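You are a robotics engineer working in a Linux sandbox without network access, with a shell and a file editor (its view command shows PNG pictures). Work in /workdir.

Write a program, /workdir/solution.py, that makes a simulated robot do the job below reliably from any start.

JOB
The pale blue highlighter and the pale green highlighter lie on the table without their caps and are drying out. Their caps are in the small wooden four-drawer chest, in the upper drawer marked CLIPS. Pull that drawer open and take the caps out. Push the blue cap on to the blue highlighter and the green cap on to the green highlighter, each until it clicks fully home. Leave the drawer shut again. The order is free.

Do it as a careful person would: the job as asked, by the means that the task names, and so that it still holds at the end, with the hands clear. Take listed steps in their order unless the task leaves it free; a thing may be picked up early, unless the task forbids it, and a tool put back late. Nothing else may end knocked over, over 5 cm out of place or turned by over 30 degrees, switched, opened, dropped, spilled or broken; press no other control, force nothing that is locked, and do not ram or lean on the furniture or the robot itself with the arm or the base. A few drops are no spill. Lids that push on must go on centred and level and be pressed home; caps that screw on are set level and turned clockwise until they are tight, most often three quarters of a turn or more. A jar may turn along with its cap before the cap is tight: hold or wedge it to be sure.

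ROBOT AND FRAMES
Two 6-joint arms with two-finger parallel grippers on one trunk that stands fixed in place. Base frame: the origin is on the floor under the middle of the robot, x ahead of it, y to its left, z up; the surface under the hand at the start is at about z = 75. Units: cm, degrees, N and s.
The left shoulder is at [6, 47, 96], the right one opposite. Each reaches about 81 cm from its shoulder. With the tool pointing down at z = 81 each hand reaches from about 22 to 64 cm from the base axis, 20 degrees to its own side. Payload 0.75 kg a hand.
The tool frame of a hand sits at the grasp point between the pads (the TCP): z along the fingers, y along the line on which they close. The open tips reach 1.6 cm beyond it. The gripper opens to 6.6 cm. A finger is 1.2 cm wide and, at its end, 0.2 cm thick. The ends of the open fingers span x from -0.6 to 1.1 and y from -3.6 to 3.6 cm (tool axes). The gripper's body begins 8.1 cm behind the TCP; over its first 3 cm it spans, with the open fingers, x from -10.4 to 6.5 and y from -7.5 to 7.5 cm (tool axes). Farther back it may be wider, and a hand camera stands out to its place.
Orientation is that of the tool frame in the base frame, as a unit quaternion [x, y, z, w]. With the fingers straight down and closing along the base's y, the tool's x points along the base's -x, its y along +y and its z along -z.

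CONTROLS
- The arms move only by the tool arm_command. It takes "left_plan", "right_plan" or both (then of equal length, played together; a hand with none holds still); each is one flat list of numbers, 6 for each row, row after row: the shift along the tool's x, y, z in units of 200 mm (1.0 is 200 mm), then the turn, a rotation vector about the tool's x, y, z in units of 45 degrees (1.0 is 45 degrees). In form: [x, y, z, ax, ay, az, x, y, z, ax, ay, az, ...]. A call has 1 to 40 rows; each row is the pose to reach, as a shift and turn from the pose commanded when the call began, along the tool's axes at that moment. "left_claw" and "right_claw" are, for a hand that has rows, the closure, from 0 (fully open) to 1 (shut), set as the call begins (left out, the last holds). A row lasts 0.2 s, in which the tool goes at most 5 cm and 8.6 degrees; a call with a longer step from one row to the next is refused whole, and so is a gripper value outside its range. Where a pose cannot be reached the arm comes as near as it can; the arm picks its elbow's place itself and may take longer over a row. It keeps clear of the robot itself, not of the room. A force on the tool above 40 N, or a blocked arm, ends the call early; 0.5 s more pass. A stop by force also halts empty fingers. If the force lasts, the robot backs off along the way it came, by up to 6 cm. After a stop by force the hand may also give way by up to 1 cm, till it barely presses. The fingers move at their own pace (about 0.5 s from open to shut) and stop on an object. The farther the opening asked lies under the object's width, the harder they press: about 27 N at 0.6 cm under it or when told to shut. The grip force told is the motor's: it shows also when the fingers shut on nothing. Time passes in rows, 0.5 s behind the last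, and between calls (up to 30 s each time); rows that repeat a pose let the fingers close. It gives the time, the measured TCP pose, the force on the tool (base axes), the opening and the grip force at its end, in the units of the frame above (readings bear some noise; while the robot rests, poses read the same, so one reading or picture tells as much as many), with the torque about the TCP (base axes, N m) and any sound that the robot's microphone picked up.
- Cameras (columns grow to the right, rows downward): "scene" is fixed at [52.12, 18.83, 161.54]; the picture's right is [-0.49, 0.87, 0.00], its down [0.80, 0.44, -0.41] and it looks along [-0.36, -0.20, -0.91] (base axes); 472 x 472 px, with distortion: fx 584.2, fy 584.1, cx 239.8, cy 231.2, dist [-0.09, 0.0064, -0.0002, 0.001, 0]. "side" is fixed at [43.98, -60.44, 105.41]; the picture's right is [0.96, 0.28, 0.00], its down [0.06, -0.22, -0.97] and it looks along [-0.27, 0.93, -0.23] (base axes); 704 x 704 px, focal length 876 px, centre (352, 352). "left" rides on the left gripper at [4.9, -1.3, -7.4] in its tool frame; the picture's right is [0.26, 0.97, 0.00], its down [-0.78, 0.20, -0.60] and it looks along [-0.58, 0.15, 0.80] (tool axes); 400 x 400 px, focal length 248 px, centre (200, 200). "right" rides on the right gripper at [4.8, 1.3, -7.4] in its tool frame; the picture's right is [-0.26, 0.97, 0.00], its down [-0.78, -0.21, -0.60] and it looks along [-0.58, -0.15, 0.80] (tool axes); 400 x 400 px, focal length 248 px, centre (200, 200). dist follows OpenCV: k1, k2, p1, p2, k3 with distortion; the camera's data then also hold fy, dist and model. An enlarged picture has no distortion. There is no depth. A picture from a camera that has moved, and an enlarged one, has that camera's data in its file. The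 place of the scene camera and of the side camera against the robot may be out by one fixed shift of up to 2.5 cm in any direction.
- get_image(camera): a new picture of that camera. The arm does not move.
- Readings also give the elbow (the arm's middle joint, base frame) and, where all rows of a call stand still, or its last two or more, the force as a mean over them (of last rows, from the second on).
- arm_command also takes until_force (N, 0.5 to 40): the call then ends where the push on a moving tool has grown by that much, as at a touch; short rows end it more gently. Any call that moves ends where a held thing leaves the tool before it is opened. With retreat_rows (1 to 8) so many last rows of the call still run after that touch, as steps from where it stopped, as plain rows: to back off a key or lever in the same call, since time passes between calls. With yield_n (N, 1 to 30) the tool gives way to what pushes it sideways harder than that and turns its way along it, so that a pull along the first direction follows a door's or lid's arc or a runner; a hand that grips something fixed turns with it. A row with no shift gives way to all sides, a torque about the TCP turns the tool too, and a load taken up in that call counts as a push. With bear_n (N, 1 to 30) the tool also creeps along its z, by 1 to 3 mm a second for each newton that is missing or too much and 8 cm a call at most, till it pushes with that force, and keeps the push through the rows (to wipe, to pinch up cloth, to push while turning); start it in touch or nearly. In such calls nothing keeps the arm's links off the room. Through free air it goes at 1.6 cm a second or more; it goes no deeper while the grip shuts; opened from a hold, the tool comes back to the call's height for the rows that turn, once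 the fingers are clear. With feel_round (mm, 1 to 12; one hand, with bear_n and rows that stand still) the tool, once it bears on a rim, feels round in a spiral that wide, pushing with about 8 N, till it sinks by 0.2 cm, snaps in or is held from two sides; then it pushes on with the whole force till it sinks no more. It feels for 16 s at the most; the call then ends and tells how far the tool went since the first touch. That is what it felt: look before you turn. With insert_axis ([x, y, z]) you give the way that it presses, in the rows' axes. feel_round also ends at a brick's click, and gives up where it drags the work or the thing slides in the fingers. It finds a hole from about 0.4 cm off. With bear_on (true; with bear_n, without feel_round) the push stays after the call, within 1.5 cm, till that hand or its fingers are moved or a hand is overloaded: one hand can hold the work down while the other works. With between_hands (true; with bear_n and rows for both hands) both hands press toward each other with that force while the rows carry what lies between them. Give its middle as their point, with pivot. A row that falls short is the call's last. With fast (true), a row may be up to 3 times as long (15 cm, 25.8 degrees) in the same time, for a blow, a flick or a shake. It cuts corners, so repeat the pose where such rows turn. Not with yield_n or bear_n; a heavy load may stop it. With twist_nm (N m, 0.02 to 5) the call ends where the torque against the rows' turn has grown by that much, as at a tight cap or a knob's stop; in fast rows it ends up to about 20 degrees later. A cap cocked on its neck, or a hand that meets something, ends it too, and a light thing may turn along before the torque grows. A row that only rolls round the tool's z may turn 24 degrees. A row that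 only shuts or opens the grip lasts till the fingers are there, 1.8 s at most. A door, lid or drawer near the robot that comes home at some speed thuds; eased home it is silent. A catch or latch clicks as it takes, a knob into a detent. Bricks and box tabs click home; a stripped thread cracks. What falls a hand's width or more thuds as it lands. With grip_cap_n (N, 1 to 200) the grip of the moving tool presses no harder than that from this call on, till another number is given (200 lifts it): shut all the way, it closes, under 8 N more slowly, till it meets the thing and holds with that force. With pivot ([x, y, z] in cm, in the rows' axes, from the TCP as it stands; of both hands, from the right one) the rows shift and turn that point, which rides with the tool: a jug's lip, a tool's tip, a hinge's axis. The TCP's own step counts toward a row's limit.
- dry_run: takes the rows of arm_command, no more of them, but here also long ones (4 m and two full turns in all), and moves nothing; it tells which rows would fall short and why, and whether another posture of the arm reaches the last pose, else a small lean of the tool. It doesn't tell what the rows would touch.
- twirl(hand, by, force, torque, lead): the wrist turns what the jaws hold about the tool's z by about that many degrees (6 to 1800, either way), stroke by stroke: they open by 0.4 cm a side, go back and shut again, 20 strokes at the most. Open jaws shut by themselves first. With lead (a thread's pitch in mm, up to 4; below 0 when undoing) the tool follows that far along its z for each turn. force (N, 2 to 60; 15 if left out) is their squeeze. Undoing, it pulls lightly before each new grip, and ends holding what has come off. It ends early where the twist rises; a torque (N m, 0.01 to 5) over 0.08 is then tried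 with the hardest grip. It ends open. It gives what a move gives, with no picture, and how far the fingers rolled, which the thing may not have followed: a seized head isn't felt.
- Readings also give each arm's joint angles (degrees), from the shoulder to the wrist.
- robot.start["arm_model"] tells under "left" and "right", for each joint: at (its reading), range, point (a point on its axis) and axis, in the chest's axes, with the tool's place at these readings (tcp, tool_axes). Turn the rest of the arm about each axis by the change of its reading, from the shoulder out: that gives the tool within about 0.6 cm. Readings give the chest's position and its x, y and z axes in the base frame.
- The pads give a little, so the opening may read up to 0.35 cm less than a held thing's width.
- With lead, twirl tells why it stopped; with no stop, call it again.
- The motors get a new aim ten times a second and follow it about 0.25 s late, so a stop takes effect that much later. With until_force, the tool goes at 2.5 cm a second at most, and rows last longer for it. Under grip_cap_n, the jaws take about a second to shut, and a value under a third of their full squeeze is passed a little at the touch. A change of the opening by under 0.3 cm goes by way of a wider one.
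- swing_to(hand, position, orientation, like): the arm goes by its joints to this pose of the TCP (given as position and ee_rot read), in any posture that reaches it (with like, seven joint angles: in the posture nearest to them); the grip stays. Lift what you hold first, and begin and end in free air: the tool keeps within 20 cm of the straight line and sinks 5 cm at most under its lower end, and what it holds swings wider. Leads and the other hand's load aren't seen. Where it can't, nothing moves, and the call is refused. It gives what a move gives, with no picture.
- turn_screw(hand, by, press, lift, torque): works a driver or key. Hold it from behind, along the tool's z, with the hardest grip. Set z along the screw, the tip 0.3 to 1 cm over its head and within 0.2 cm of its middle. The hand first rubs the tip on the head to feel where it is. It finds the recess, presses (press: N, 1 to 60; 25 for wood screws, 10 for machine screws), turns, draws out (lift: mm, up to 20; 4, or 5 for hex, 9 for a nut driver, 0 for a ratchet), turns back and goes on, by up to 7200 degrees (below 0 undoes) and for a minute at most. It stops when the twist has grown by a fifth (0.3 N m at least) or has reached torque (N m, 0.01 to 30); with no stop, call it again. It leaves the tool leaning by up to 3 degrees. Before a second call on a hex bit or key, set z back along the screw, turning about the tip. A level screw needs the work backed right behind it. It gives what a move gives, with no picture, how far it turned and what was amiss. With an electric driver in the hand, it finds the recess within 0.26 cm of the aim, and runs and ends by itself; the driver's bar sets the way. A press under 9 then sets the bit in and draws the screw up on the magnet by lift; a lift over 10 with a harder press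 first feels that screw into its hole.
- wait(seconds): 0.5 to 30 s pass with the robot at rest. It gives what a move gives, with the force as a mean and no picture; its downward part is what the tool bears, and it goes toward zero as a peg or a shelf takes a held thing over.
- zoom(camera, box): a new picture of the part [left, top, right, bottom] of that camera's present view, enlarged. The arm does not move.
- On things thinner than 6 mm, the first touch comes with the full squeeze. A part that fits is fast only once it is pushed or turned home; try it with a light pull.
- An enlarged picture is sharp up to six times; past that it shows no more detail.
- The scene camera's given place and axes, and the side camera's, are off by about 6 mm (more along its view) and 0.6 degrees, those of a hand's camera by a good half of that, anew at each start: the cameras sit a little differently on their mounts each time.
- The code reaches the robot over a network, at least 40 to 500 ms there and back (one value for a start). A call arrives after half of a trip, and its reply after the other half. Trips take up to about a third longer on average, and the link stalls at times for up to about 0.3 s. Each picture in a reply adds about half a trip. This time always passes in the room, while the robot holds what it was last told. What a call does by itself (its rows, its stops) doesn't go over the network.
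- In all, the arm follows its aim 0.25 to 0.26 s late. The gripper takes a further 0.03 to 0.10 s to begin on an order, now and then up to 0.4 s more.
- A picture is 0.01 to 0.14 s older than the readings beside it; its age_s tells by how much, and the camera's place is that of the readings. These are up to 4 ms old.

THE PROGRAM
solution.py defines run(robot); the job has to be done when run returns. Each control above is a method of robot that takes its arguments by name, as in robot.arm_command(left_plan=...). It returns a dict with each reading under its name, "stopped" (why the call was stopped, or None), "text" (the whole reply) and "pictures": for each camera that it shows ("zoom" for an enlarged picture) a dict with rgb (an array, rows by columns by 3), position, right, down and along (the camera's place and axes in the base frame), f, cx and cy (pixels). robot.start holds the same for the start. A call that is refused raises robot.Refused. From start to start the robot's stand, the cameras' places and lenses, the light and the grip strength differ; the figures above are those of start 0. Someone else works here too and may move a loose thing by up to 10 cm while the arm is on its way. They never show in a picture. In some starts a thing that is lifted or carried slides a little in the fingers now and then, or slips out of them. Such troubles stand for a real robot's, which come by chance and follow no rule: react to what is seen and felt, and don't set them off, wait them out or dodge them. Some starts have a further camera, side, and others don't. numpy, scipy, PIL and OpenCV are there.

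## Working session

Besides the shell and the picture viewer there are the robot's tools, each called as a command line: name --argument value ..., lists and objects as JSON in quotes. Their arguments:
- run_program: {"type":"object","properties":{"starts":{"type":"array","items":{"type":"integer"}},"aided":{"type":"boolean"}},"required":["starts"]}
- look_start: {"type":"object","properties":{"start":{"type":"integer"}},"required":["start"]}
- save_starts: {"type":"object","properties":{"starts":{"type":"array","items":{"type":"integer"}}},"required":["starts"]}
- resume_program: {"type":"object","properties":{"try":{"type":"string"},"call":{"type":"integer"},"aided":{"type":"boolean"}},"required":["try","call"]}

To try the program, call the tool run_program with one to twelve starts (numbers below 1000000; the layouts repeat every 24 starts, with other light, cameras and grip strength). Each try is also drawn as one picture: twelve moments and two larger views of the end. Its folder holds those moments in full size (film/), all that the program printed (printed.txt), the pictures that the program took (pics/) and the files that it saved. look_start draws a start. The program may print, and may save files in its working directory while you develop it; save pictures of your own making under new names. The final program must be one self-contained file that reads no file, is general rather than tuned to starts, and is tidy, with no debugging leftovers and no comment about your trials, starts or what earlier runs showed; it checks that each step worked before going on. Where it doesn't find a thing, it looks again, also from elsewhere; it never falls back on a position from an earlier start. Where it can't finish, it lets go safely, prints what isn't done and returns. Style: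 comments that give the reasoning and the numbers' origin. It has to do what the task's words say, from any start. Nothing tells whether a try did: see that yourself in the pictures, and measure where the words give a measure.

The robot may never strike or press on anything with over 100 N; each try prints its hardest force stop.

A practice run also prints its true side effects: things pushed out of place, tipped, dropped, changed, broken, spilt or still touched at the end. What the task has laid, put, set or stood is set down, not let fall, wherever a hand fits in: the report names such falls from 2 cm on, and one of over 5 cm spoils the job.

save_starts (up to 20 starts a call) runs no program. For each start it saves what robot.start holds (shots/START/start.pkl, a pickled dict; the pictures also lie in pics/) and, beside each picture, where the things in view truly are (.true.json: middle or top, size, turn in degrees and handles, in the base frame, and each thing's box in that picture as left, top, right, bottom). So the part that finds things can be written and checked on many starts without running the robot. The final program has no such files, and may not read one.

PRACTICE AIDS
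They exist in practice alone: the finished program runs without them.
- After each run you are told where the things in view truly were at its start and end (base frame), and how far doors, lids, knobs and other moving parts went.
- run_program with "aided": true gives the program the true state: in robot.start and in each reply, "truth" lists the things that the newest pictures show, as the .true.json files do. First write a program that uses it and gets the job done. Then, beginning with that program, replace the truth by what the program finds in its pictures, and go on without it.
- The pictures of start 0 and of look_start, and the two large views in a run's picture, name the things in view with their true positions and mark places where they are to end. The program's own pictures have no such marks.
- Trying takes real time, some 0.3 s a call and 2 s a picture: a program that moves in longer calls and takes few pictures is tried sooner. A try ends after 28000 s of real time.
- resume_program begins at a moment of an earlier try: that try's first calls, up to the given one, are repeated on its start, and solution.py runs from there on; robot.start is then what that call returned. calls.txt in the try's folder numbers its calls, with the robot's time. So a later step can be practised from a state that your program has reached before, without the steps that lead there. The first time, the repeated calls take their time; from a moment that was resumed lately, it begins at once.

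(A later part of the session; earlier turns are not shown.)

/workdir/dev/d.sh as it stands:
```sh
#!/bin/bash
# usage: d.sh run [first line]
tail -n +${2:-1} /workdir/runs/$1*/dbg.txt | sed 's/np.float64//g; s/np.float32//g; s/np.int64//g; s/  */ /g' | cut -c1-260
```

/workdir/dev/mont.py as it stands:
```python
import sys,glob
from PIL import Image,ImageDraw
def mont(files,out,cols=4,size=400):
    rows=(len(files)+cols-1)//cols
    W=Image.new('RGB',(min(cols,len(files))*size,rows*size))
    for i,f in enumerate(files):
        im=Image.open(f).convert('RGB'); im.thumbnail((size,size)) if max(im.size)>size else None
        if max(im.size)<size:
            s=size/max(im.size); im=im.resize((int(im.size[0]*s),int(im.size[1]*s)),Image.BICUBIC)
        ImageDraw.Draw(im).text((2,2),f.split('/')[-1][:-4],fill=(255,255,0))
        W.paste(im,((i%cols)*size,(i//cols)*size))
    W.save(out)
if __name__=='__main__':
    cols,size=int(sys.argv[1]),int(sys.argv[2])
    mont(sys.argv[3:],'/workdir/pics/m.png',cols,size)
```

```bash
cd /workdir; cat dev/p0_geom.py dev/p2_shapes.py dev/p3_arm.py dev/p5_plan.py
```

```text
import copy

import cv2
import numpy as np
from scipy.ndimage import gaussian_filter1d, map_coordinates
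from scipy.spatial import ConvexHull
from scipy.spatial.transform import Rotation

X, Y, Z = np.eye(3)


# ---------------------------------------------------------------- poses (4 x 4 matrices; cm, degrees)

def turn(vector):
    return Rotation.from_rotvec(vector, degrees=True).as_matrix()


def turn_vector(matrix):
    return Rotation.from_matrix(matrix).as_rotvec(degrees=True)


def unit(vector):
    return np.asarray(vector, float) / np.linalg.norm(vector)


def angle(a, b):
    return np.degrees(np.arccos(np.clip(unit(a) @ unit(b), -1, 1)))


def pose(position=(0, 0, 0), axes=np.eye(3)):
    result = np.eye(4)
    result[:3, :3], result[:3, 3] = axes, position
    return result


def inverse(frame):
    return pose(-frame[:3, :3].T @ frame[:3, 3], frame[:3, :3].T)


def carry(frame, points):
    """Points given in the frame, in the axes that the frame itself is given in."""
    return np.asarray(points, float) @ frame[:3, :3].T + frame[:3, 3]


def moved(frame, shift, rotation=(0, 0, 0)):
    """The frame shifted, and turned about its own origin, both along the outer axes."""
    return pose(frame[:3, 3] + shift, turn(rotation) @ frame[:3, :3])


def nudged(frame, step):
    """The frame shifted by step[:3] and turned by step[3:6] along its own axes."""
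    return frame @ pose(step[:3], turn(step[3:6]))


def difference(goal, frame):
    """The shift and the turn, as one vector of six, with which moved() takes the frame to the goal."""
    return np.r_[goal[:3, 3] - frame[:3, 3], turn_vector(goal[:3, :3] @ frame[:3, :3].T)]


def heading(vector):
    return np.degrees(np.arctan2(vector[1], vector[0]))


def hand_axes(yaw, lean):
    """Fingers down and closing along y, then leant with the tips forward, then turned about the vertical."""
    return turn(Z * yaw) @ turn(-Y * lean) @ np.diag([-1.0, 1.0, -1.0])


# ---------------------------------------------------------------- shapes (measured in enlarged pictures)

TABLE = 75.0


def box(xs, ys, zs):
    return np.array([(x, y, z) for x in xs for y in ys for z in zs], float)


def stacked(*sections):
    """A convex solid through cross-sections, each given as (z, corners in x and y)."""
    return np.array([(x, y, z) for z, corners in sections for x, y in corners])


def circle(diameter):
    around = np.radians(np.arange(0, 360, 15))
    return diameter / 2 * np.c_[np.cos(around), np.sin(around)]


def octagon(*corners):
    return [(i * x, j * y) for x, y in corners for i in (-1, 1) for j in (-1, 1)]


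# Pen and cap share one frame once the cap is home: its origin is at the pen's shoulder and the cap's mouth, z runs
# from the pen's tail to the cap's closed end, x across the thin way and y across the wide way.
THIN, WIDE, BARREL, NOSE, CAP_LENGTH = 1.2, 1.5, 9.05, 2.13, 3.6
OCTAGON, CAP_END = octagon((THIN / 2, 0.34), (0.26, WIDE / 2)), octagon((0.42, 0.55), (0.18, WIDE / 2))
FACETS = (0, 40, 90, -40)  # the ways in which the octagon's pairs of flats face
PEN = [stacked((-BARREL, OCTAGON), (-0.04, OCTAGON)),
       box((-THIN / 2, THIN / 2), (-WIDE / 2, WIDE / 2), (-0.04, 0)),
       stacked((0, circle(0.84)), (1.15, circle(0.84)), (1.58, circle(0.52))),
       box((-0.12, 0.12), (-0.2, 0.2), (1.58, NOSE))]
CAP = [stacked((0, OCTAGON), (2.75, OCTAGON), (CAP_LENGTH, CAP_END))]
CAPPED = [stacked((-BARREL, OCTAGON), (2.75, OCTAGON), (CAP_LENGTH, CAP_END))]

# The chest's frame has its origin at the foot of the front's middle, x into the chest, y to the left and z up.
CHEST = box((0, 15), (-12.5, 12.5), (0, 15))
COLUMN, ROW = 6.1, 7.2  # the drawers lie this far to either side of the middle, and this far above each other
LABEL_Z, KNOB_Z = 12.88, 10.5  # of the upper drawers: the label's middle and that of the knob's head
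LABEL = box((-0.08,), (-2.5, 2.5), (-0.75, 0.75))
LABELS = [LABEL + (0, y, z) for y in (-COLUMN, COLUMN) for z in (LABEL_Z, LABEL_Z - ROW)]
TRAVEL, DRAWER_FLOOR = 11.0, 8.2
FRONT, TRAY = box((0, 0.65), (-5.7, 5.7), (7.85, 14.3)), box((0.65, 12), (-5.5, 5.5), (7.85, 13.5))

TIP = np.array([0.42, 0.0, 1.61])  # the middle of the fingers' ends in the tool frame


def fingers(opening):
    """In the tool frame: the fingers' ends, which have straight edges, and hulls round their roots."""
    def solid(side, *levels):  # each level: the way back from the tip, the way back that sets its width, thickness
        return np.array([(x, side * (opening / 2 + y), TIP[2] - back) for back, spread, thick in levels
                         for x in (-0.07 - 0.35 * spread, 0.91 + 0.2 * spread) for y in (0.1 * back, thick)])
    return ([solid(side, (0, 0, 0.15), (4, 4, 1.98)) for side in (-1, 1)],
            [solid(side, (3.7, 3.7, 1.85), (5, 5.5, 2.4), (6.2, 6.6, 2.6), (9, 6, 2.7)) for side in (-1, 1)])


# ---------------------------------------------------------------- the arms

class Trouble(Exception):
    """A step did not work out."""


class Arm:
    """One arm with its hand and camera. Its poses are as its own motors read them, which is up to 2 cm and 6 degrees
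    from the truth; so whatever it must meet exactly is found with its own camera from close by."""

    JOINTS = [0, 1, 3, 4, 5, 6]  # the readings' third entry is no joint
    # Degrees by which each joint's aim must lead before it turns down or up. Friction and weight set them, so they
    # change with the posture and are learnt anew from every move; these are their means over the table.
    LEADS = np.array([[-0.17, -1.5, -0.35, -0.1, -0.45, -0.25], [0.13, 0.6, 0.48, 0.3, -0.1, 0.1]])
    STIFFNESS = np.array([3.0, 3.7, 6.0, 1.0, 2.1, 1.0])  # N m for each degree that it leads by more
    FULL = 6.6  # the widest opening

    def __init__(self, robot, side, team):
        self.robot, self.side, self.team = robot, side, team
        self.model = {key: np.array(value) for key, value in robot.start["arm_model"][side].items()}
        self.trunk = np.array(robot.start["chest position"], float)
        self.note(robot.start)
        self.aim, self.leads = self.tool, self.LEADS.copy()
        self.lens = Picture(robot.start["pictures"][side])
        self.mount = inverse(self.tool) @ self.lens.frame  # the camera's frame in the tool's
        self.still, self.heard = True, ""

    def call(self, control, **arguments):
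        """Calls a control of the robot, and lets both arms take note of the reply."""
        reply = getattr(self.robot, control)(**arguments)
        for arm in self.team:
            arm.heard += str(reply.get("heard", ""))
            if "left_position" in reply:
                arm.note(reply)
                arm.still = control == "wait"
        return reply

    def note(self, reply):
        self.tool = pose(reply[self.side + "_position"], Rotation.from_quat(reply[self.side + "_ee_rot"]).as_matrix())
        self.joints = np.array(reply[self.side + "_joint angles"], float)[self.JOINTS]
        self.opening = reply[self.side + "_opening"]

    def kinematics(self, joints):
        """The tool's pose at these joint angles, and how it shifts and turns with each."""
        frame, lines = pose(self.trunk), []
        for value, k in zip(joints, self.JOINTS):
            axis, point = unit(self.model["axis"][k]), self.model["point"][k]
            lines.append((frame[:3, :3] @ axis, carry(frame, point)))
            rotation = turn(axis * (value - self.model["at"][k]))
            frame = frame @ pose(point - rotation @ point, rotation)
        tool = frame @ pose(self.model["tcp"], self.model["tool_axes"].T)
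        axes, points = np.array(lines).transpose(1, 0, 2)
        return tool, np.vstack([np.radians(np.cross(axes, tool[:3, 3] - points)).T, axes.T])

    def follow(self, path):
        """The joint angles and their effects along a path of poses, and whether all of it is within reach."""
        joints, states, within = self.joints, [], True
        low, high = self.model["range"][self.JOINTS].T
        for goal in path:
            for _ in range(3):
                tool, effect = self.kinematics(joints)
                step = np.linalg.solve(effect.T @ effect + 1e-4 * np.eye(6), effect.T @ difference(goal, tool))
                joints = joints + np.clip(step, -10, 10)
            within &= np.abs(step).max() < 0.5 and (joints > low + 3).all() and (joints < high - 3).all()
            states.append((joints, effect))
        return states, within

    def route(self, goal, pace):
        """Poses on the straight way to the goal, turning the long way round where the wrist's stop bars the short."""
        shift, short = np.split(difference(goal, self.tool), 2)
        size = np.linalg.norm(short)
        routes = []
        for rotation in [short] + ([short * (1 - 360 / size)] if size > 45 else []):
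            count = int(np.ceil(max(np.linalg.norm(shift) / pace, np.linalg.norm(rotation) / 6, 1)))
            path = [moved(self.tool, shift * share, rotation * share) for share in np.linspace(0, 1, count + 1)]
            routes.append((path, *self.follow(path)))
            if routes[-1][2]:
                return routes[-1]
        return routes[0]

    def reaches(self, goal, bend=0):
        """Whether the arm gets there with elbow and wrist still bent by so many degrees; straighter, it moves coarsely."""
        _, states, within = self.route(goal, 5.0)
        return within and np.abs(states[-1][0][[2, 4]]).min() > bend

    def rows(self, aims):
        steps = [inverse(self.aim) @ aim for aim in aims]
        return [float(value) for step in steps for value in np.r_[step[:3, 3] / 20, turn_vector(step[:3, :3]) / 45]]

    def play(self, aims, opening=None, partner_aims=None):
        """Sends poses as rows; and as many for the other arm, if they are given."""
        plans = [(self, aims)] + [(arm, partner_aims) for arm in self.team if partner_aims and arm is not self]
        for first in range(0, len(aims), 40):
            order = {arm.side + "_plan": arm.rows(plan[first:first + 40]) for arm, plan in plans}
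            if opening is not None:
                order[self.side + "_claw"] = float(np.clip(1 - opening / self.FULL, 0, 1))
            reply = self.call("arm_command", **order)
            for arm, plan in plans:
                arm.aim = plan[:first + 40][-1]
                if reply["stopped"] or np.linalg.norm(arm.aim[:3, 3] - arm.tool[:3, 3]) > 7:
                    arm.aim = arm.tool  # after a stop, or out of reach, the robot aims where the arm has got to
            if self.aim is self.tool:
                break
        return reply

    def rest(self):
        """Lets the arms come to a stand and reads them again: they creep by a millimetre after a move."""
        if not self.still:
            self.call("wait", seconds=0.5)

    def strain(self, force, point):
        """The shift and turn of the aim at which the resting arm would bear on the point with that force."""
        effect = self.follow([self.tool])[0][0][1]
        load = np.r_[np.degrees(force), np.cross(point - self.tool[:3, 3], force)] / 100
        return effect @ (effect.T @ load / self.STIFFNESS)

    def move(self, goal, pace=2.0, opening=None):
        """Goes straight to the goal at so many cm a row. Each joint's aim leads by what the joint needs to move."""
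        path, states, _ = self.route(goal, pace)
        first, effect = states[0]
        lead, anchor, way, aims = np.clip(self.lag(effect), *self.leads), first, np.zeros(6), []
        for place, (joints, effect) in zip(path[1:], states[1:]):
            going = np.abs(joints - anchor) > 0.04
            way, anchor = np.where(going, np.sign(joints - anchor), way), np.where(going, joints, anchor)
            lead = np.select([way < 0, way > 0], self.leads, lead)
            aims.append(moved(place, *np.split(effect @ lead, 2)))
        reply = self.play(spread_out(self.aim, aims + aims[-1:]), opening)
        if not reply["stopped"]:
            joints, effect = self.follow([self.tool])[0][0]
            lag = self.lag(effect)
            # A joint that went shows its lead; one that stayed shows only that its lead is greater.
            shown = (np.abs(joints - first) > 0.1) & going | (way * (lag - lead) > 0)
            self.leads += 0.7 * (lag - self.leads) * (shown & np.array([way < 0, way > 0]))
            self.leads = np.sort(np.clip(self.leads, self.LEADS - 1, self.LEADS + 1), axis=0)
        return reply

    def lag(self, effect):
        return np.linalg.solve(effect.T @ effect + 1e-4 * np.eye(6), effect.T @ difference(self.aim, self.tool))

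    def push(self, shift, pace=0.5):
        """Shifts the aim itself, so that a force that the hand already exerts is kept."""
        count = int(np.ceil(max(np.linalg.norm(shift) / pace, 1)))
        return self.play([moved(self.aim, np.multiply(shift, k / count)) for k in range(1, count + 1)])

    def grip(self, opening):
        """Sets the fingers and waits for them: they need up to 0.5 s to begin and 0.5 s to go."""
        return self.play([self.aim] * 5, opening)

    def look(self, at=None):
        """A picture from the hand, enlarged round the given points if there are any."""
        self.rest()
        if at is None:
            data = self.call("get_image", camera=self.side)["pictures"][self.side]
        else:
            self.lens.frame = self.tool @ self.mount
            data = self.call("zoom", camera=self.side, box=window(self.lens, at))["pictures"]["zoom"]
        picture = Picture(data)
        picture.frame = self.tool @ self.mount
        picture.hidden = [carry(self.tool, solid) for part in fingers(self.opening) for solid in part]
        return picture

    def learn_mount(self, views):
        """Finds where the camera really sits from where the fingers show in views, given as (picture, opening)."""
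        camera = self.mount[:3, 3]

        def fingers_frame(x):
            return pose(camera + x[:3], turn(x[3:])) @ pose(-camera)

        def sights(x, margin):
            result = []
            for picture, opening in views:
                ends, roots = fingers(opening)
                own = copy.copy(picture)
                own.frame, own.hidden = self.mount, [carry(fingers_frame(x), root) for root in roots]
                result.append(Sight(own, ends, darkness, 0.08, margin))
            return result

        fit, x = None, np.zeros(6)
        for margin, reaches in ((14, (28, 20, 14, 10)), (6, (10, 6, 4, 3))):
            fit = Fit(sights(x, margin), lambda v: [fingers_frame(v)] * len(views), [0.35] * 6, reaches, x)
            x = fit.x
        if fit.share.mean() < 0.4:
            return False
        self.mount = inverse(fit.frames[0]) @ self.mount
        return True


def spread_out(start, aims):
    """The poses, with more put between those that lie too far apart for one row (5 cm, 8.6 degrees)."""
    result = []
    for aim in aims:
        shift, rotation = np.split(difference(aim, start), 2)
        count = int(np.ceil(max(np.linalg.norm(shift) / 4.5, np.linalg.norm(rotation) / 8, 1)))
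        result += [moved(start, shift * k / count, rotation * k / count) for k in range(1, count + 1)]
        start = aim
    return result


def window(picture, points):
    """The square part of a picture that holds the points, enlarging six times at most."""
    pixels = np.clip(picture.project(np.reshape(points, (-1, 3))), 0, picture.size)
    low, high = pixels.min(0), pixels.max(0)
    size = int(np.clip((high - low).max(), picture.size / 6 + 1, picture.size - 1))
    left, top = np.clip((low + high - size) / 2, 0, picture.size - size).astype(int).tolist()
    return [left, top, left + size, top + size]



# ---------------------------------------------------------------- room for the hands

BODY = box((-10.4, 6.5), (-7.5, 7.5), (-11.1, -8.1))  # the gripper's body, as the robot's data give it
CAMERA = box((3, 7), (-3, 3), (-9.4, -5.6))
WRIST = box((-4.5, 4.5), (-4.5, 4.5), (-26, -11))


def hand_points(opening):
    """Points all over a hand, in the tool frame; close together on the fingers, which go into tight places."""
    points = [box(*np.linspace(part.min(0), part.max(0), count).T) for part, count in ((BODY, 6), (CAMERA, 3), (WRIST, 4))]
    for part in fingers(opening):
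        for solid in part:
            levels = solid.reshape(-1, 4, 3)
            rings = np.concatenate([np.linspace(a, b, 8) for a, b in zip(levels, levels[1:])])
            points += [rings.reshape(-1, 3), (rings[:, 1] + rings[:, 3]) / 2]
    return np.vstack(points)


def room(tools, points, obstacles):
    """The least distance of points that ride with any of these poses from obstacles, given as (frame, box)."""
    points, least = np.vstack([carry(tool, points) for tool in tools]), np.inf
    for frame, solid in obstacles:
        local = carry(inverse(frame), points)
        beyond = np.maximum(solid.min(0) - local, local - solid.max(0))
        least = min(least, (np.linalg.norm(np.maximum(beyond, 0), axis=1) + np.minimum(beyond.max(1), 0)).min())
    return least


def hand_boxes(tool):
    return [(tool, part) for part in (BODY, CAMERA, WRIST, box((-2.2, 2.2), (-3.5, 3.5), (-8.1, -2.5)), box((-1, 1.5), (-2, 2), (-2.5, 1.6)))]


def furniture(chest, column, out):
    """The chest with what stands on it, its drawer, and the robot's own stand."""
    drawer = chest @ pose((-out, column, 0))
    return ([(pose(), box((-50, 16.5), (-100, 100), (0, 87))), (chest, box((-2, 0), (-7, 7), (2.5, 4)))]
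            + [(chest, part) for part in (CHEST, box((2, 15), (-12.5, 12.5), (0, 17.5)), box((4.3, 15), (-12.5, 12.5), (0, 21)))]
            + [(drawer, part) for part in (FRONT, box((-2, 0), (-0.75, 0.75), (9.7, 11.3)), box((0, 12), (-5.5, 5.5), (7.4, 7.6)),
                                           box((0, 12), (-5.5, -5.1), (7.8, 13.5)), box((0, 12), (5.1, 5.5), (7.8, 13.5)))])


def table(height):
    return pose(), box((-100, 200), (-200, 200), (0, height))


def tips_at(point, axes):
    return pose(point - axes @ TIP, axes)


def vantage(arm, target, distance, axes):
    """The pose from which the camera sees the target at that distance, just over the gap between the fingers."""
    camera = arm.mount[:3, 3]
    return pose(target - axes @ (camera + distance * unit(TIP + X - camera)), axes)


def upright(frame):
    return abs(frame[2, 2]) > 0.7


def spread_over(shape):
    return box(*np.linspace(np.vstack(shape).min(0), np.vstack(shape).max(0), 5).T)


def grips(thing, for_joining):
    """Ways to take a thing, each as the hand's pose, the width between the pads, and how good it is in itself."""
    frame = thing.frame
    if upright(frame):
        for spin, lean, roll in box(range(0, 360, 90), (20, 15, 25), (0, -7, 7, -13, 13, -18, 18)):
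            axes = frame[:3, :3] @ turn(X * 180 * (frame[2, 2] > 0)) @ turn(Z * spin)
            # Held a little off its middle, a cap close to a wall leaves the fingers more room.
            tool = tips_at(thing.middle + 0.15 * axes[:, 0], axes @ turn(X * roll) @ turn(-Y * lean))
            yield tool, WIDE, 0.2 * tool[1, 0] - 0.2 * (spin % 180 > 0) - 0.006 * abs(roll) - 0.004 * abs(lean - 20), (spin, lean, roll)
        return
    # For the joining, the end that is to meet the other hand goes to the camera's side of the fingers, where it can
    # be seen, and the hand leans away from it, so that the two cameras stay apart.
    point = carry(frame, Z * (1.0 if thing.shape is CAP else -1.6)) if for_joining else thing.middle
    leans = (30, 20) if for_joining else (0, 15, -15, 30, -30)
    spins = (0,) if for_joining else (0, 180, 25, -25, 155, 205) + (90, 270) * (thing.shape is CAP)
    for spin, lean, roll in box(spins, leans, (0, -10, 10, -20, 20)):
        axes = turn(Z * (heading(frame[:3, 2]) + spin)) @ turn(X * roll) @ turn(-Y * lean) @ np.diag([1.0, -1.0, -1.0])
        worth = -0.01 * abs(roll) - 0.004 * abs(lean - leans[0]) - 0.3 * abs(np.sin(np.radians(spin))) ** 0.5
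        yield tips_at(point - Z * (0.2 - 0.015 * abs(roll)), axes), CAP_LENGTH if spin % 180 == 90 else WIDE, worth, (spin, lean, roll)


def squared(frame):
    """A thing's frame in the tool's, once the shut pads have centred it and turned its flats parallel to them."""
    normals = np.array([frame[:3, :3] @ turn(Z * facet)[:, 0] for facet in FACETS] + [frame[:3, 2]])
    across = normals[np.abs(normals[:, 1]).argmax()]
    across = across * np.sign(across[1])
    middle = carry(frame, Z * carry(inverse(frame), TIP)[2])
    return pose(middle * (1, 0, 1), turn(unit(np.cross(across, Y) + 1e-9) * angle(across, Y))) @ pose(-middle) @ frame
```

```bash
cd /workdir; cat dev/p1_fit.py dev/p4_find.py
```

```text
# ---------------------------------------------------------------- pictures and the fit of shapes to their edges

class Picture:
    """A picture with its camera; .frame has the columns right, down, along and place."""

    def __init__(self, data):
        u, _, v = np.linalg.svd(np.column_stack([data["right"], data["down"], data["along"]]))
        self.frame = pose(data["position"], u @ v)
        self.f, self.centre = data["f"], np.array([data["cx"], data["cy"]])
        self.k1 = data["dist"][0] if "dist" in data else 0.0
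        self.rgb = np.asarray(data["rgb"], np.float32)
        self.size = len(self.rgb)
        self.hidden = []  # convex solids that hide what lies behind them, in the frame's outer axes

    def without(self, solids):
        result = copy.copy(self)
        result.hidden = self.hidden + list(solids)
        return result

    def project(self, points):
        local = (np.asarray(points, float) - self.frame[:3, 3]) @ self.frame[:3, :3]
        flat = local[..., :2] / np.maximum(local[..., 2:], 0.5)
        if self.k1:
            flat = flat * (1 + self.k1 * np.minimum((flat ** 2).sum(-1, keepdims=True), 1.0))
        return flat * self.f + self.centre

    def ray(self, pixel):
        return unit(self.frame[:3, :3] @ np.r_[(np.asarray(pixel) - self.centre) / self.f, 1.0])

    def inside(self, pixels, margin=0):
        return ((pixels > margin) & (pixels < self.size - margin)).all(-1)

    def mask(self, solids, grow=0):
        result = np.zeros((self.size, self.size), np.uint8)
        for solid in solids:
            hull = cv2.convexHull(np.round((self.project(solid) - 0.5) * 8).astype(np.int32))
            cv2.fillConvexPoly(result, hull, 1, shift=3)
        kernel = cv2.getStructuringElement(cv2.MORPH_ELLIPSE, (2 * abs(grow) + 1,) * 2)
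        return (cv2.dilate if grow > 0 else cv2.erode)(result, kernel) > 0

    def resample(self, image, points):
        """What the image (of this picture's size) shows at a grid of points in space; 0 outside it."""
        pixels = (self.project(points) - 0.5).astype(np.float32)
        return cv2.remap(image.astype(np.float32), pixels[..., 0], pixels[..., 1], cv2.INTER_LINEAR)


def sample(image, pixels, order=1):
    return map_coordinates(image, [pixels[..., 1] - 0.5, pixels[..., 0] - 0.5], order=order, mode="nearest")


def outline(picture, solids, frame, spacing=4.0):
    """Points on the outline of convex solids given in the frame, with their outward normals in the picture."""
    hulls = []
    for solid in solids:
        pixels = picture.project(carry(frame, solid))
        order = cv2.convexHull(pixels.astype(np.float32), returnPoints=False).ravel()
        side = np.roll(pixels[order], -1, 0) - pixels[order]
        length = np.linalg.norm(side, axis=1) + 1e-9
        hulls.append((solid[order], pixels[order], np.c_[side[:, 1], -side[:, 0]] / length[:, None], length))
    points, normals = [], []
    for corners, _, normal, length in hulls:
        ends = np.cumsum(length)
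        along = np.arange(spacing / 2, ends[-1], max(spacing, ends[-1] / 600))
        k = np.searchsorted(ends, along)
        share = 1 - (ends[k] - along) / length[k]
        local = corners[k] + share[:, None] * (np.roll(corners, -1, 0)[k] - corners[k])
        pixels = picture.project(carry(frame, local))
        free = np.ones(len(k), bool)
        for other, other_pixels, other_normal, _ in hulls:
            if other is not corners:
                free &= ((pixels[:, None] - other_pixels) * other_normal).sum(-1).max(1) > 1.5
        points.append(local[free])
        normals.append(normal[k][free])
    return np.vstack(points), np.vstack(normals)


def wireframe(picture, solids, frame, spacing=4.0):
    """Like outline, but with the visible creases between facets too."""
    camera = carry(inverse(frame), picture.frame[:3, 3])
    hulls, ends = [ConvexHull(solid) for solid in solids], []
    for hull in hulls:
        facet, corner = np.nonzero(hull.neighbors > np.arange(len(hull.neighbors))[:, None])
        pair = hull.equations[[facet, hull.neighbors[facet, corner]]]
        facing = (pair @ np.r_[camera, 1] > 0).sum(0)
        shown = (facing == 1) | (facing == 2) & ((pair[0, :, :3] * pair[1, :, :3]).sum(1) < 0.87)  # 30 degrees
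        ends.append(hull.points[hull.simplices[facet[:, None], (corner[:, None] + (1, 2)) % 3]][shown])
    ends = np.vstack(ends)
    side = np.diff(picture.project(carry(frame, ends)), axis=1)[:, 0]
    length = np.linalg.norm(side, axis=1) + 1e-9
    total = np.cumsum(length)
    along = np.arange(spacing / 2, total[-1], max(spacing, total[-1] / 1200))
    k = np.searchsorted(total, along)
    points = ends[k, 1] + ((total[k] - along) / length[k])[:, None] * (ends[k, 0] - ends[k, 1])
    free = np.ones(len(k), bool)
    for hull in hulls:  # a point is hidden if its line of sight enters a solid, taken a hair smaller, before it
        near, far = (carry(pose(), at) @ hull.equations[:, :3].T + hull.equations[:, 3] + 0.01 for at in (camera, points))
        share = near / np.where(near == far, 1e-9, near - far)
        free &= np.where(near > far, share, 0).max(1) > np.where(near <= far, share, 1).min(1).clip(max=1)
    return points[free], (side[:, ::-1] * (1, -1) / length[:, None])[k][free]


class Sight:
    """A shape in one picture, where a measure drawn from the colours falls off across the shape's outline."""

    lines = staticmethod(outline)

    def __init__(self, picture, solids, measure, contrast, margin=3):
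        self.picture, self.solids, self.contrast = picture, solids, contrast
        self.image = measure(cv2.GaussianBlur(picture.rgb, (0, 0), 0.8))
        self.blocked = picture.mask(picture.hidden, margin)

    def fall(self, lines, side):
        """How steeply the measure falls along lines of points half a pixel apart, averaged to both sides."""
        profile = sum(sample(self.image, lines + k * side) for k in (-1, 0, 1)) / 3
        return -2 * gaussian_filter1d(profile, 1.5, axis=1, order=1, mode="nearest")

    def edges(self, frame, reach):
        """The shape's points in view, their normals, where the steepest fall near each lies, and if it is clear."""
        points, normals = self.lines(self.picture, self.solids, frame)
        pixels = self.picture.project(carry(frame, points))
        keep = self.picture.inside(pixels, 3) & ~sample(self.blocked, pixels, 0)
        points, normals, pixels = points[keep], normals[keep], pixels[keep]
        steps = np.arange(-reach - 2, reach + 2.01, 0.5)
        line = pixels[:, None] + steps[:, None] * normals[:, None]
        fall = self.fall(line, normals[:, None, ::-1] * (1.5, -1.5))
        fall[sample(self.blocked, line, 0) | ~self.picture.inside(line, 1)] = 0
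        peak = (fall >= np.roll(fall, 1, 1)) & (fall >= np.roll(fall, -1, 1)) & (np.abs(steps) <= reach)
        score = fall * peak * (1 - 0.5 * (steps / reach) ** 2)
        best, rows = np.clip(score.argmax(1), 1, len(steps) - 2), np.arange(len(points))
        before, top, after = (fall[rows, best + k] for k in (-1, 0, 1))
        offset = steps[best] + np.clip(0.25 * (before - after) / np.minimum(before - 2 * top + after, -1e-9), -0.5, 0.5)
        return points, normals, pixels + offset[:, None] * normals, (score[rows, best] > 0) & (top > self.contrast)

    def evidence(self, pixels, normals, blur):
        """How much each pixel looks like an edge with that normal, give or take blur pixels."""
        across = normals * max(2.5, blur)
        return np.clip(sample(self.image, pixels - across, 0) - sample(self.image, pixels + across, 0), 0, 20 * self.contrast)

    def scores(self, frame, shifts, step):
        """How well the shape fits in the frame after each of the shifts, which are step apart."""
        points, normals = self.lines(self.picture, self.solids, frame, 7.0)
        pixels = self.picture.project(carry(frame, points) + shifts[:, None])
        evidence = self.evidence(pixels, normals, 0.8 * step * self.picture.f / np.linalg.norm((frame - self.picture.frame)[:3, 3]))
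        return (evidence * (self.picture.inside(pixels) & ~sample(self.blocked, pixels, 0))).mean(-1)

    def sweep(self, guesses, axes, reach, step):
        """The guess that fits best once it is shifted by up to reach (three numbers) along the axes."""
        shifts = grid(reach, step) @ axes.T
        scores = np.array([self.scores(guess, shifts, min(step)) for guess in guesses])
        guess, shift = np.unravel_index(scores.argmax(), scores.shape)
        return moved(guesses[guess], shifts[shift])


class CloseSight(Sight):
    """A shape so near that its facets show. A shaded facet may be darker than what is behind it, and a crease stronger
    than the outline beside it; so all edges are modelled, and any change of colour across them counts."""

    lines = staticmethod(wireframe)

    def __init__(self, picture, solids):
        super().__init__(picture, solids, lambda rgb: np.stack([brightness(rgb), 1.5 * coolness(rgb)]), 0.012)
        self.maps = {}

    def fall(self, lines, side):
        profiles = [sum(sample(image, lines + k * side) for k in (-1, 0, 1)) / 3 for image in self.image]
        return 2 * np.linalg.norm(gaussian_filter1d(np.array(profiles), 1.5, axis=2, order=1, mode="nearest"), axis=0)

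    def evidence(self, pixels, normals, blur):
        size = int(np.clip(round(blur), 1, 6))
        if size not in self.maps:  # for each of 12 directions: the edges that face that way, weak ones nearly as strong
            down, right = np.gradient([cv2.GaussianBlur(image, (0, 0), 0.8) for image in self.image], axis=(1, 2))
            whole = np.sqrt((right ** 2 + down ** 2).sum(0)) + 1e-9
            parts = [np.linalg.norm(right * np.cos(way) + down * np.sin(way), axis=0) for way in np.arange(12) * np.pi / 12]
            self.maps[size] = np.array([cv2.GaussianBlur(cv2.dilate(((part / whole) ** 8 * whole ** 2 / (whole ** 2 + 0.025 ** 2)).astype(np.float32),
                                                                    np.ones((size // 2 * 2 + 1,) * 2)), (0, 0), size / 2) for part in parts])
        column, row = np.clip(pixels, 0, self.picture.size - 1).astype(int).transpose(2, 0, 1)
        return self.maps[size][np.round(np.arctan2(normals[:, 1], normals[:, 0]) * 12 / np.pi).astype(int) % 12, row, column] - 0.15


def toward(picture, point):
    """Axes across and along the line of sight to the point."""
    ray = unit(point - picture.frame[:3, 3])
    across = unit(np.cross(picture.frame[:3, 1], ray))
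    return np.column_stack([across, np.cross(ray, across), ray])


def grid(reach, step):
    return box(*(np.arange(-(far // near), far // near + 1) * near for far, near in zip(reach, step)))


class Fit:
    """Finds the numbers x that lay shapes on their edges.

    place(x) gives one frame for each sight; spread is how far each number is expected to lie from 0. For each
    sight .seen counts its outline points in view and .share tells which part of them has an edge within 1.5 px.
    """

    EDGE_NOISE = 2.0  # px; well over one point's scatter, since neighbours along an edge err together

    def __init__(self, sights, place, spread, reaches, start=None):
        spread = np.asarray(spread, float)
        x = np.zeros(len(spread)) if start is None else np.array(start, float)
        for reach in reaches:
            edges = [sight.edges(frame, reach) for sight, frame in zip(sights, place(x))]

            def misses(values):
                return np.concatenate([((sight.picture.project(carry(frame, points)) - found) * normals).sum(1)
                                       for sight, frame, (points, normals, found, _) in zip(sights, place(values), edges)])

            clear = np.concatenate([edge[3] for edge in edges])
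            miss = misses(x)
            slope = np.column_stack([(misses(x + step) - miss) / 1e-3 for step in np.diag(spread * 1e-3)])
            step = np.zeros(len(x))
            for width in np.geomspace(1.5 * reach, max(1.0, reach / 4), 6):
                weight = clear / (1 + ((miss + slope @ step) / width) ** 2) ** 2 / max(self.EDGE_NOISE, reach / 2) ** 2
                normal = slope.T @ (weight[:, None] * slope) + np.eye(len(x))
                step = -np.linalg.solve(normal, slope.T @ (weight * miss) + x / spread)
            x = x + step * spread
        good = np.split(clear & (np.abs(misses(x)) < 1.5), np.cumsum([len(edge[0]) for edge in edges])[:-1])
        self.x, self.frames = x, place(x)
        self.doubt = np.sqrt(np.diag(np.linalg.inv(normal))) * spread
        self.seen = np.array([len(part) for part in good])
        self.share = np.array([part.sum() / max(len(part), 1) for part in good])


def brightness(rgb):
    return np.log(rgb.mean(-1) + 12)


def darkness(rgb):
    return -brightness(rgb)


def blueness(rgb):
    """Wood and brass reflect little blue, so paper and pale plastic stand out against them in it."""
    return np.log(rgb[..., 2] + 12)


def woodness(rgb):
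    """Red less blue, against the brightness round about: a ratio pixel by pixel would shift blurred edges."""
    return (rgb[..., 0] - rgb[..., 2]) / cv2.GaussianBlur(rgb[..., 0] + rgb[..., 2] + 20, (0, 0), 8)


def coolness(rgb):
    """Pale blue and pale green against wood, however each is shaded."""
    return np.log((rgb[..., 1] + rgb[..., 2]) / 2 + 8) - np.log(rgb[..., 0] + 8)


def paleness(rgb):
    """Pens and caps against the dark table as well as against wood and floor tiles."""
    return brightness(rgb) + 1.5 * coolness(rgb)


def narrowing(picture, point, slack):
    """Reaches for a fit, in px: from what a slack of so many cm comes to at that point, down to 3."""
    widest = max(slack * picture.f / np.linalg.norm(point - picture.frame[:3, 3]), 3)
    return np.r_[np.geomspace(widest, 3, 6), 3]


# ---------------------------------------------------------------- finding the chest

def spot_chest(picture):
    """The chest's frame, roughly, where the picture best matches a wooden front with four paper labels; or None."""
    wood = [(0, y, z) for y in (-11.5, -10, -2, 0, 2, 10, 11.5) for z in np.arange(1, 14.1, 1.45)]
    wood += [(0, side * COLUMN + y, LABEL_Z - row + z) for side in (-1, 1) for row in (0, ROW)
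             for y in (-2, 2) for z in (-4.5, -1.7, 1.5)]
    paper = [label.mean(0) + (0, y, 0) for label in LABELS for y in np.linspace(-2, 2, 7)]
    beside = [(0, y, z) for y in (-13.7, 13.7) for z in range(0, 13, 2)] + [(-1, y, -0.7) for y in range(-12, 13, 2)]
    points = np.vstack([wood, paper, beside])
    pattern = np.repeat([1.0, 0.3, 0.0], [len(wood), len(paper), len(beside)])
    image = woodness(cv2.GaussianBlur(picture.rgb, (0, 0), 2.5))
    hidden = picture.mask(picture.hidden, 4)
    places = picture.frame[:3, 3] * (1, 1, 0) + box(np.arange(6, 40, 1.0), np.arange(-22, 22, 0.8), TABLE + np.arange(-4, 4.1))
    best, found = 0.62, None
    for yaw in (-20, -10, 0, 10, 20):
        pixels = picture.project(places[:, None] + points @ turn(Z * yaw).T)
        column, row = np.clip(pixels, 0, picture.size - 1).astype(int).transpose(2, 0, 1)
        score = correlation(image[row, column], pattern, picture.inside(pixels) & ~hidden[row, column])
        if score.max() > best:
            best, found = score.max(), pose(places[score.argmax()], turn(Z * yaw))
    return found


def correlation(values, pattern, seen):
    """Of each row of values with the pattern, over the part seen, and marked down where that part is small."""
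    count = seen.sum(-1, keepdims=True) + 1e-6
    a, b = ((v - (v * seen).sum(-1, keepdims=True) / count) * seen for v in (values, pattern))
    return (a * b).sum(-1) / np.sqrt((a * a).sum(-1) * (b * b).sum(-1) + 1e-6) * seen.mean(-1) ** 0.4


def paper(rgb):
    """Paper against wood, with the lettering (strokes of under 9 px) filled in."""
    return cv2.morphologyEx(blueness(rgb), cv2.MORPH_CLOSE, np.ones((9, 9), np.uint8))


def fit_chest(picture, chest, column, out, play, slack):
    """The chest's frame, and how far its upper drawer in that column stands out, from labels and outlines.

    The drawer is believed to be out by so much, give or take play; the chest to be there, give or take slack.
    """
    drawer = chest @ pose((-out, column, 0))
    hidden = [carry(chest, box((0, 17), (-14, 14), (15, 20)))]  # the top has no outline against the table
    parts = []  # each a sight, and whether it moves with the drawer
    if out > 1:
        hidden.append(carry(drawer, box((0, out), (-6.3, 6.3), (7.2, 15))))
        parts.append((Sight(picture.without([carry(chest, CHEST)]), [FRONT, TRAY], woodness, 0.015), True))
    if carry(inverse(drawer), picture.frame[:3, 3])[0] < -4:  # seen edgewise, a label tells nothing
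        parts.append((Sight(picture, [LABEL + Z * LABEL_Z], paper, 0.03), True))
    parts += [(Sight(picture.without(hidden), [label], paper, 0.03), False) for label in LABELS
              if not np.allclose(label.mean(0)[1:], (column, LABEL_Z))]
    parts.append((Sight(picture.without(hidden), [CHEST], woodness, 0.012), False))
    knob = pose((0, 0, KNOB_Z))

    def place(x):
        frame = nudged(drawer @ knob, x) @ inverse(knob)
        return [frame if moves else frame @ pose((out + x[6], -column, 0)) for _, moves in parts]

    fit = Fit([sight for sight, _ in parts], place, [2, 2, 2, 5, 5, 5, play], narrowing(picture, carry(drawer, Z * KNOB_Z), slack))
    return fit, fit.frames[-1], out + fit.x[6]


def word_likeness(picture, label, word):
    """How well the ink on a label (given by the frame at its middle) correlates with the word in block letters."""
    ys, zs = np.meshgrid(np.linspace(2.2, -2.2, 132), np.linspace(0.56, -0.56, 34))
    sheet = picture.resample(brightness(picture.rgb), carry(label, np.stack([0 * ys, ys, zs], -1)))
    ink = cv2.morphologyEx(sheet, cv2.MORPH_BLACKHAT, np.ones((9, 9), np.uint8))
    letters = []
    for letter in word:  # the labels are typewritten, so all letters take up the same room
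        cell = np.zeros((60, 70), np.uint8)
        cv2.putText(cell, letter, (20, 45), cv2.FONT_HERSHEY_SIMPLEX, 1.4, 255, 3)
        left, top, width, height = cv2.boundingRect(cell)
        margin = max(4, 14 - width // 2)
        letters.append(cv2.resize(cell[top:top + height, left - margin:left + width + margin], (20, 30), interpolation=cv2.INTER_AREA))
    written = np.pad(np.hstack(letters), 4).astype(np.float32)
    return max(cv2.matchTemplate(cv2.GaussianBlur(ink, (0, 0), 1.5),
                                 cv2.GaussianBlur(cv2.resize(written, (width, height), interpolation=cv2.INTER_AREA), (0, 0), 1.5),
                                 cv2.TM_CCOEFF_NORMED).max() for width in range(70, 120, 2) for height in range(20, 34, 2))


# ---------------------------------------------------------------- finding pens and caps

class Thing:
    """A pen or a cap at some place."""

    def __init__(self, shape, frame):
        self.shape, self.frame = shape, frame
        self.middle, self.bounds = carry(frame, middle_of(shape)), (frame, np.vstack(shape))
        self.high = self.middle[2] > TABLE + DRAWER_FLOOR / 2  # in the drawer, not on the table


class Seen(Thing):
    """A thing as one picture shows it."""

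    def __init__(self, sight, guess, spread, slack):
        picture, shape = sight.picture, sight.solids
        middle = pose(middle_of(shape))
        self.fit = Fit([sight], lambda x: [nudged(guess @ middle, x) @ inverse(middle)], spread,
                       narrowing(picture, carry(guess, middle[:3, 3]), slack))
        super().__init__(shape, self.fit.frames[0])
        self.share, self.seen = self.fit.share[0], self.fit.seen[0]
        self.whole = self.seen > 0.8 * len(outline(picture, shape, self.frame)[0])
        body = picture.rgb[picture.mask([carry(self.frame, shape[0])], -1) & ~sight.blocked]
        body = body[body.max(-1) < 250]  # overexposed parts have lost their hue
        self.tint = np.log(body[:, 2].sum() / body[:, 1].sum()) if len(body) > 8 else np.nan  # blue over green


def middle_of(shape):
    return (np.vstack(shape).min(0) + np.vstack(shape).max(0)) / 2


LYING = [turn(Z * yaw) @ turn(Y * 90) for yaw in range(0, 360, 6)]
STANDING = [turn(Z * yaw) for yaw in range(0, 180, 30)]


def search(picture, mask, ground, kinds, measure):
    """The things that rest on the ground (a frame with z up) and fill the mask. Kinds are (shape, ways to rest)."""
    hidden = picture.mask(picture.hidden, 3)
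    mask, things = mask & ~hidden, []
    camera = carry(inverse(ground), picture.frame[:3, 3])
    for _ in range(8):
        pixels = np.argwhere(mask)[:, ::-1]
        pixels = pixels[::max(len(pixels) // 1200, 2)] + 0.5
        rays = np.c_[(pixels - picture.centre) / picture.f, np.ones(len(pixels))] @ (ground[:3, :3].T @ picture.frame[:3, :3]).T
        rays = rays[rays[:, 2] < -0.6 * np.linalg.norm(rays, axis=1)]  # a flatter view tells too little
        if len(rays) < 10:
            break
        filled = np.where(hidden, 0.5, cv2.GaussianBlur(mask.astype(np.float32), (0, 0), 1.0))
        tried = []
        for shape, ways in kinds:
            corners = shape[0][:8] * (0.8, 0.8, 0)
            low, high = np.vstack(shape)[:, 2].min(), shape[0][:, 2].max()
            inner = np.vstack([corners[k % 2::2] + Z * z for k, z in enumerate(np.linspace(low + 0.2, high - 0.2, 8))])
            inner = np.vstack([inner] + [solid.mean(0) for solid in shape[2:] for _ in range(3)]) - middle_of(shape)
            height = -(np.vstack(shape) - middle_of(shape)).dot(ways[0][2]).min()
            places = camera + rays * ((height - camera[2]) / rays[:, 2:])
            scores = np.array([sample(filled, picture.project(carry(ground, places[:, None] + inner @ axes.T)), 0).mean(-1)
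                               for axes in ways])
            # An upright cap fills its patch however it is turned, and a pen nearly so with its ends swapped.
            best = scores.max(1).argmax()
            for way in range(len(ways)) if ways is STANDING else (best, best - len(ways) // 2):
                if scores[way].max() > 0.7:
                    guess = ground @ pose(places[scores[way].argmax()], ways[way]) @ pose(-middle_of(shape))
                    spread = [0.7, 0.7, 0.7, 2, 2, 20] if ways is STANDING else [0.7, 1, 1, 10, 5, 3]
                    tried.append(Seen(Sight(picture, shape, measure, 0.02), guess, spread, 0.6))
        if not tried:
            break
        best = max(tried, key=lambda thing: thing.seen * (thing.share - 0.4))
        if best.share > 0.7 and best.whole:
            things.append(best)
        mask = mask & ~picture.mask([carry(best.frame, solid) for solid in best.shape], 4)
    return things


def on_table(picture):
    """Pens and caps on the table: pale things much brighter than the table on both sides of them."""
    rgb = cv2.GaussianBlur(picture.rgb, (0, 0), 1.0)
    size = int(2.8 * picture.f / (picture.frame[2, 3] - TABLE)) | 1
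    around = cv2.morphologyEx(brightness(rgb), cv2.MORPH_OPEN, cv2.getStructuringElement(cv2.MORPH_ELLIPSE, (size, size)))
    mask = (brightness(rgb) - around > 0.4) & (coolness(rgb) > -0.15)
    return search(picture, mask, pose(Z * TABLE), [(PEN, LYING), (CAPPED, LYING), (CAP, LYING), (CAP, STANDING)], brightness)


def in_drawer(picture, drawer):
    """Caps in the open drawer: what is not wood-coloured, seen through its open top."""
    image = coolness(cv2.GaussianBlur(picture.rgb, (0, 0), 1.2))
    inside = picture.mask([carry(drawer, box((0.7, TRAVEL), (-5.1, 5.1), (13.5,)))]) & ~picture.mask(picture.hidden, 3)
    if not inside.any():
        return []
    mask = inside & (image > np.median(image[inside]) + 0.17)
    return search(picture, mask, drawer @ pose(Z * DRAWER_FLOOR), [(CAP, STANDING), (CAP, LYING)], coolness)
```

```bash
cd /workdir; dev/d.sh 021_start1 | tail -n +25 | head -90; sed -n 50,80p runs/021_start1/calls.txt
```

```text
[70 t=83] track [23.15 -6.91 76.3 ] 0.97 156 0.06
[70 t=83] miss [-0.01 0.02 -2.58 0.8 -0.01 -0.41]
[73 t=86] track [23.22 -6.91 76.29] 0.92 156 0.08
[73 t=86] miss [ 0.08 -0.07 0.03 0.12 -0.14 0.28]
[74 t=88] shut 1.31
[75 t=89] STOP stopped in row 4 (right hand): the held thing left the tool; the commanded pose is now the measured one
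[75 t=89] TROUBLE it slipped out of the right hand [[22.6, -7.3, 75.6, -90.0, 90], [38.0, -9.4, 75.6, -90.0, 90], [29.9, 10.1, 85.0, -89.0, 0], [30.0, 6.1, 85.0, -89.0, 0]]
[78 t=93] table right 4 False [37.64 -9.37 76.44] [-0.03 1. -0. ] 1.0 54 -0.12
[81 t=97] table right 4 False [22.35 -7.73 76.32] [-0.03 1. 0.01] 1.0 51 0.04
[81 t=97] grip right (((0.0), (20.0), (20.0)), (0.99)) 3.4
[84 t=101] track [22.46 -7.04 76.44] 1.0 74 0.05
[84 t=101] miss [-0.01 0.4 -8.67 0.11 -0.17 0.06]
[87 t=104] track [22.5 -7. 76.34] 0.99 103 0.03
[87 t=104] miss [ 0.12 -0.13 -4.99 1.33 -0.06 -0.5 ]
[90 t=107] track [22.54 -6.99 76.29] 0.91 141 0.06
[90 t=107] miss [ 0.22 -0.15 -2.51 1.23 0.13 -0.88]
[93 t=110] track [22.62 -6.97 76.29] 0.92 156 0.08
[93 t=110] miss [ 0.12 -0.07 0.03 -0.66 -0.07 0.32]
[94 t=112] shut 1.26
[95 t=113] STOP stopped in row 4 (right hand): the held thing left the tool; the commanded pose is now the measured one
[95 t=113] TROUBLE it slipped out of the right hand [[22.3, -7.4, 75.6, -88.0, 90], [38.0, -9.4, 75.6, -90.0, 90], [29.9, 10.1, 85.0, -89.0, 0], [30.0, 6.1, 85.0, -89.0, 0]]
[98 t=117] table right 4 False [37.66 -9.52 76. ] [-0.03 1. -0. ] 1.0 50 -0.12
[101 t=121] table right 4 False [22.01 -7.86 76.16] [-0.06 1. 0. ] 0.98 51 0.04
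[101 t=121] grip right (((0.0), (20.0), (20.0)), (0.92)) 3.4
[104 t=126] track [22.11 -7.11 76.37] 1.0 76 0.04
[104 t=126] miss [ 0.02 0.6 -8.86 0.54 -0.01 0.09]
[107 t=129] track [22.17 -7.08 76.3 ] 0.98 106 0.04
[107 t=129] miss [ 0.04 0.03 -5.08 1.51 0.26 -0.34]
[110 t=132] track [22.22 -7.07 76.26] 0.98 157 0.06
[110 t=132] miss [ 0.01 -0.1 -2.47 1.24 0.13 -0.7 ]
[113 t=134] track [22.28 -6.98 76.26] 0.92 159 0.08
[113 t=134] miss [ 0.12 0.14 -0.04 -0.61 -0.07 0.38]
[114 t=136] shut 1.25
[115 t=138] STOP stopped in row 4 (right hand): the held thing left the tool; the commanded pose is now the measured one
[115 t=138] TROUBLE it slipped out of the right hand [[21.6, -7.5, 75.6, -88.0, 90], [38.0, -9.4, 75.6, -90.0, 90], [29.9, 10.1, 85.0, -89.0, 0], [30.0, 6.1, 85.0, -89.0, 0]]
[118 t=141] table right 4 False [37.59 -9.4 76.36] [-0.03 1. -0. ] 1.0 53 -0.12
[121 t=146] table right 4 False [21.28 -7.99 76.07] [-0.07 1. -0. ] 0.98 51 0.05
[121 t=146] grip right (((0.0), (20.0), (20.0)), (0.4)) 3.4
[124 t=150] track [21.43 -7.22 76.34] 0.99 76 0.07
[124 t=150] miss [ 0.21 0.32 -8.89 -0.34 0.3 -0.56]
[127 t=153] track [21.49 -7.16 76.29] 0.99 108 0.03
[127 t=153] miss [ 0.03 -0.09 -5.07 0.76 0.41 -0.31]
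[130 t=156] track [21.54 -7.18 76.26] 0.94 140 0.07
[130 t=156] miss [ 0.24 -0.07 -2.5 1.72 -0.14 -0.72]
[133 t=159] track [21.63 -7.08 76.26] 0.94 157 0.07
[133 t=159] miss [ 0.14 0.09 0.01 -0.47 0.29 0.21]
[134 t=161] shut 1.31
[135 t=162] STOP stopped in row 4 (right hand): the held thing left the tool; the commanded pose is now the measured one
[135 t=162] TROUBLE it slipped out of the right hand [[21.1, -7.7, 75.6, -86.0, 90], [38.0, -9.4, 75.6, -90.0, 90], [29.9, 10.1, 85.0, -89.0, 0], [30.0, 6.1, 85.0, -89.0, 0]]
50 60.4 s wait
51 60.5 s zoom
52 62.3 s arm_command
53 63.4 s wait
54 63.5 s zoom
55 65.2 s arm_command
56 67.0 s arm_command
57 68.1 s wait
58 68.2 s get_image
59 71.4 s arm_command
60 72.5 s wait
61 72.6 s get_image
62 75.8 s arm_command
63 76.9 s wait
64 77.0 s zoom
65 79.0 s arm_command
66 80.1 s wait
67 80.2 s zoom
68 81.9 s arm_command
69 83.0 s wait
70 83.1 s zoom
71 84.6 s arm_command
72 85.7 s wait
73 85.8 s zoom
74 87.7 s arm_command
75 88.9 s arm_command
76 91.5 s arm_command
77 92.6 s wait
78 92.7 s get_image
79 95.8 s arm_command
80 96.9 s wait
```

```bash
cd /workdir; ls runs/021_start1/ runs/021_start1/pics | head -80; ls runs/021_start1/dbg | tail -30; ls runs/021_start1/film; cat runs/021_start1/printed.txt
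```

```text
runs/021_start1/:
calls.txt
dbg
dbg.txt
film
film.png
log.pkl
pics
printed.txt
solution.py
state.pkl

runs/021_start1/pics:
000_left.json
000_left.png
000_right.json
000_right.png
000_scene.json
000_scene.png
000_side.json
000_side.png
004_right.json
004_right.png
008_right.json
008_right.png
013_left.json
013_left.png
016_left.json
016_left.png
020_left.json
020_left.png
023_left.json
023_left.png
024_left.json
024_left.png
026_zoom.json
026_zoom.png
027_zoom.json
027_zoom.png
030_left.json
030_left.png
034_left.json
034_left.png
037_left.json
037_left.png
041_left.json
041_left.png
050_left.json
050_left.png
054_right.json
054_right.png
057_zoom.json
057_zoom.png
061_zoom.json
061_zoom.png
064_zoom.json
064_zoom.png
069_right.json
069_right.png
073_right.json
073_right.png
077_zoom.json
077_zoom.png
080_zoom.json
080_zoom.png
084_zoom.json
084_zoom.png
087_zoom.json
087_zoom.png
093_right.json
093_right.png
097_right.json
097_right.png
101_zoom.json
101_zoom.png
104_zoom.json
104_zoom.png
108_zoom.json
108_zoom.png
111_zoom.json
006_chest.jpg
007_pen.jpg
008_pen.jpg
009_track.jpg
010_track.jpg
011_track.jpg
012_pen.jpg
013_pen.jpg
014_track.jpg
015_track.jpg
016_track.jpg
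017_track.jpg
018_pen.jpg
019_pen.jpg
020_track.jpg
021_track.jpg
022_track.jpg
023_track.jpg
024_pen.jpg
025_pen.jpg
026_track.jpg
027_track.jpg
028_track.jpg
029_track.jpg
030_pen.jpg
031_pen.jpg
032_track.jpg
033_track.jpg
034_track.jpg
035_track.jpg
00_0s.png
01_12s.png
02_28s.png
03_41s.png
04_52s.png
05_71s.png
06_83s.png
07_101s.png
08_113s.png
09_128s.png
10_153s.png
11_162s.png
Trying again, since it is no longer where it was seen.
Trying again, since it slipped out of the right hand.
Trying again, since it slipped out of the right hand.
Trying again, since it slipped out of the right hand.
Trying again, since it slipped out of the right hand.
```

```bash
cd /workdir; python3 dev/mont.py 3 450 runs/021_start1/dbg/01{2,3,4,7}*.jpg runs/021_start1/film/06* runs/021_start1/film/08*
```

```text
(no output)
```

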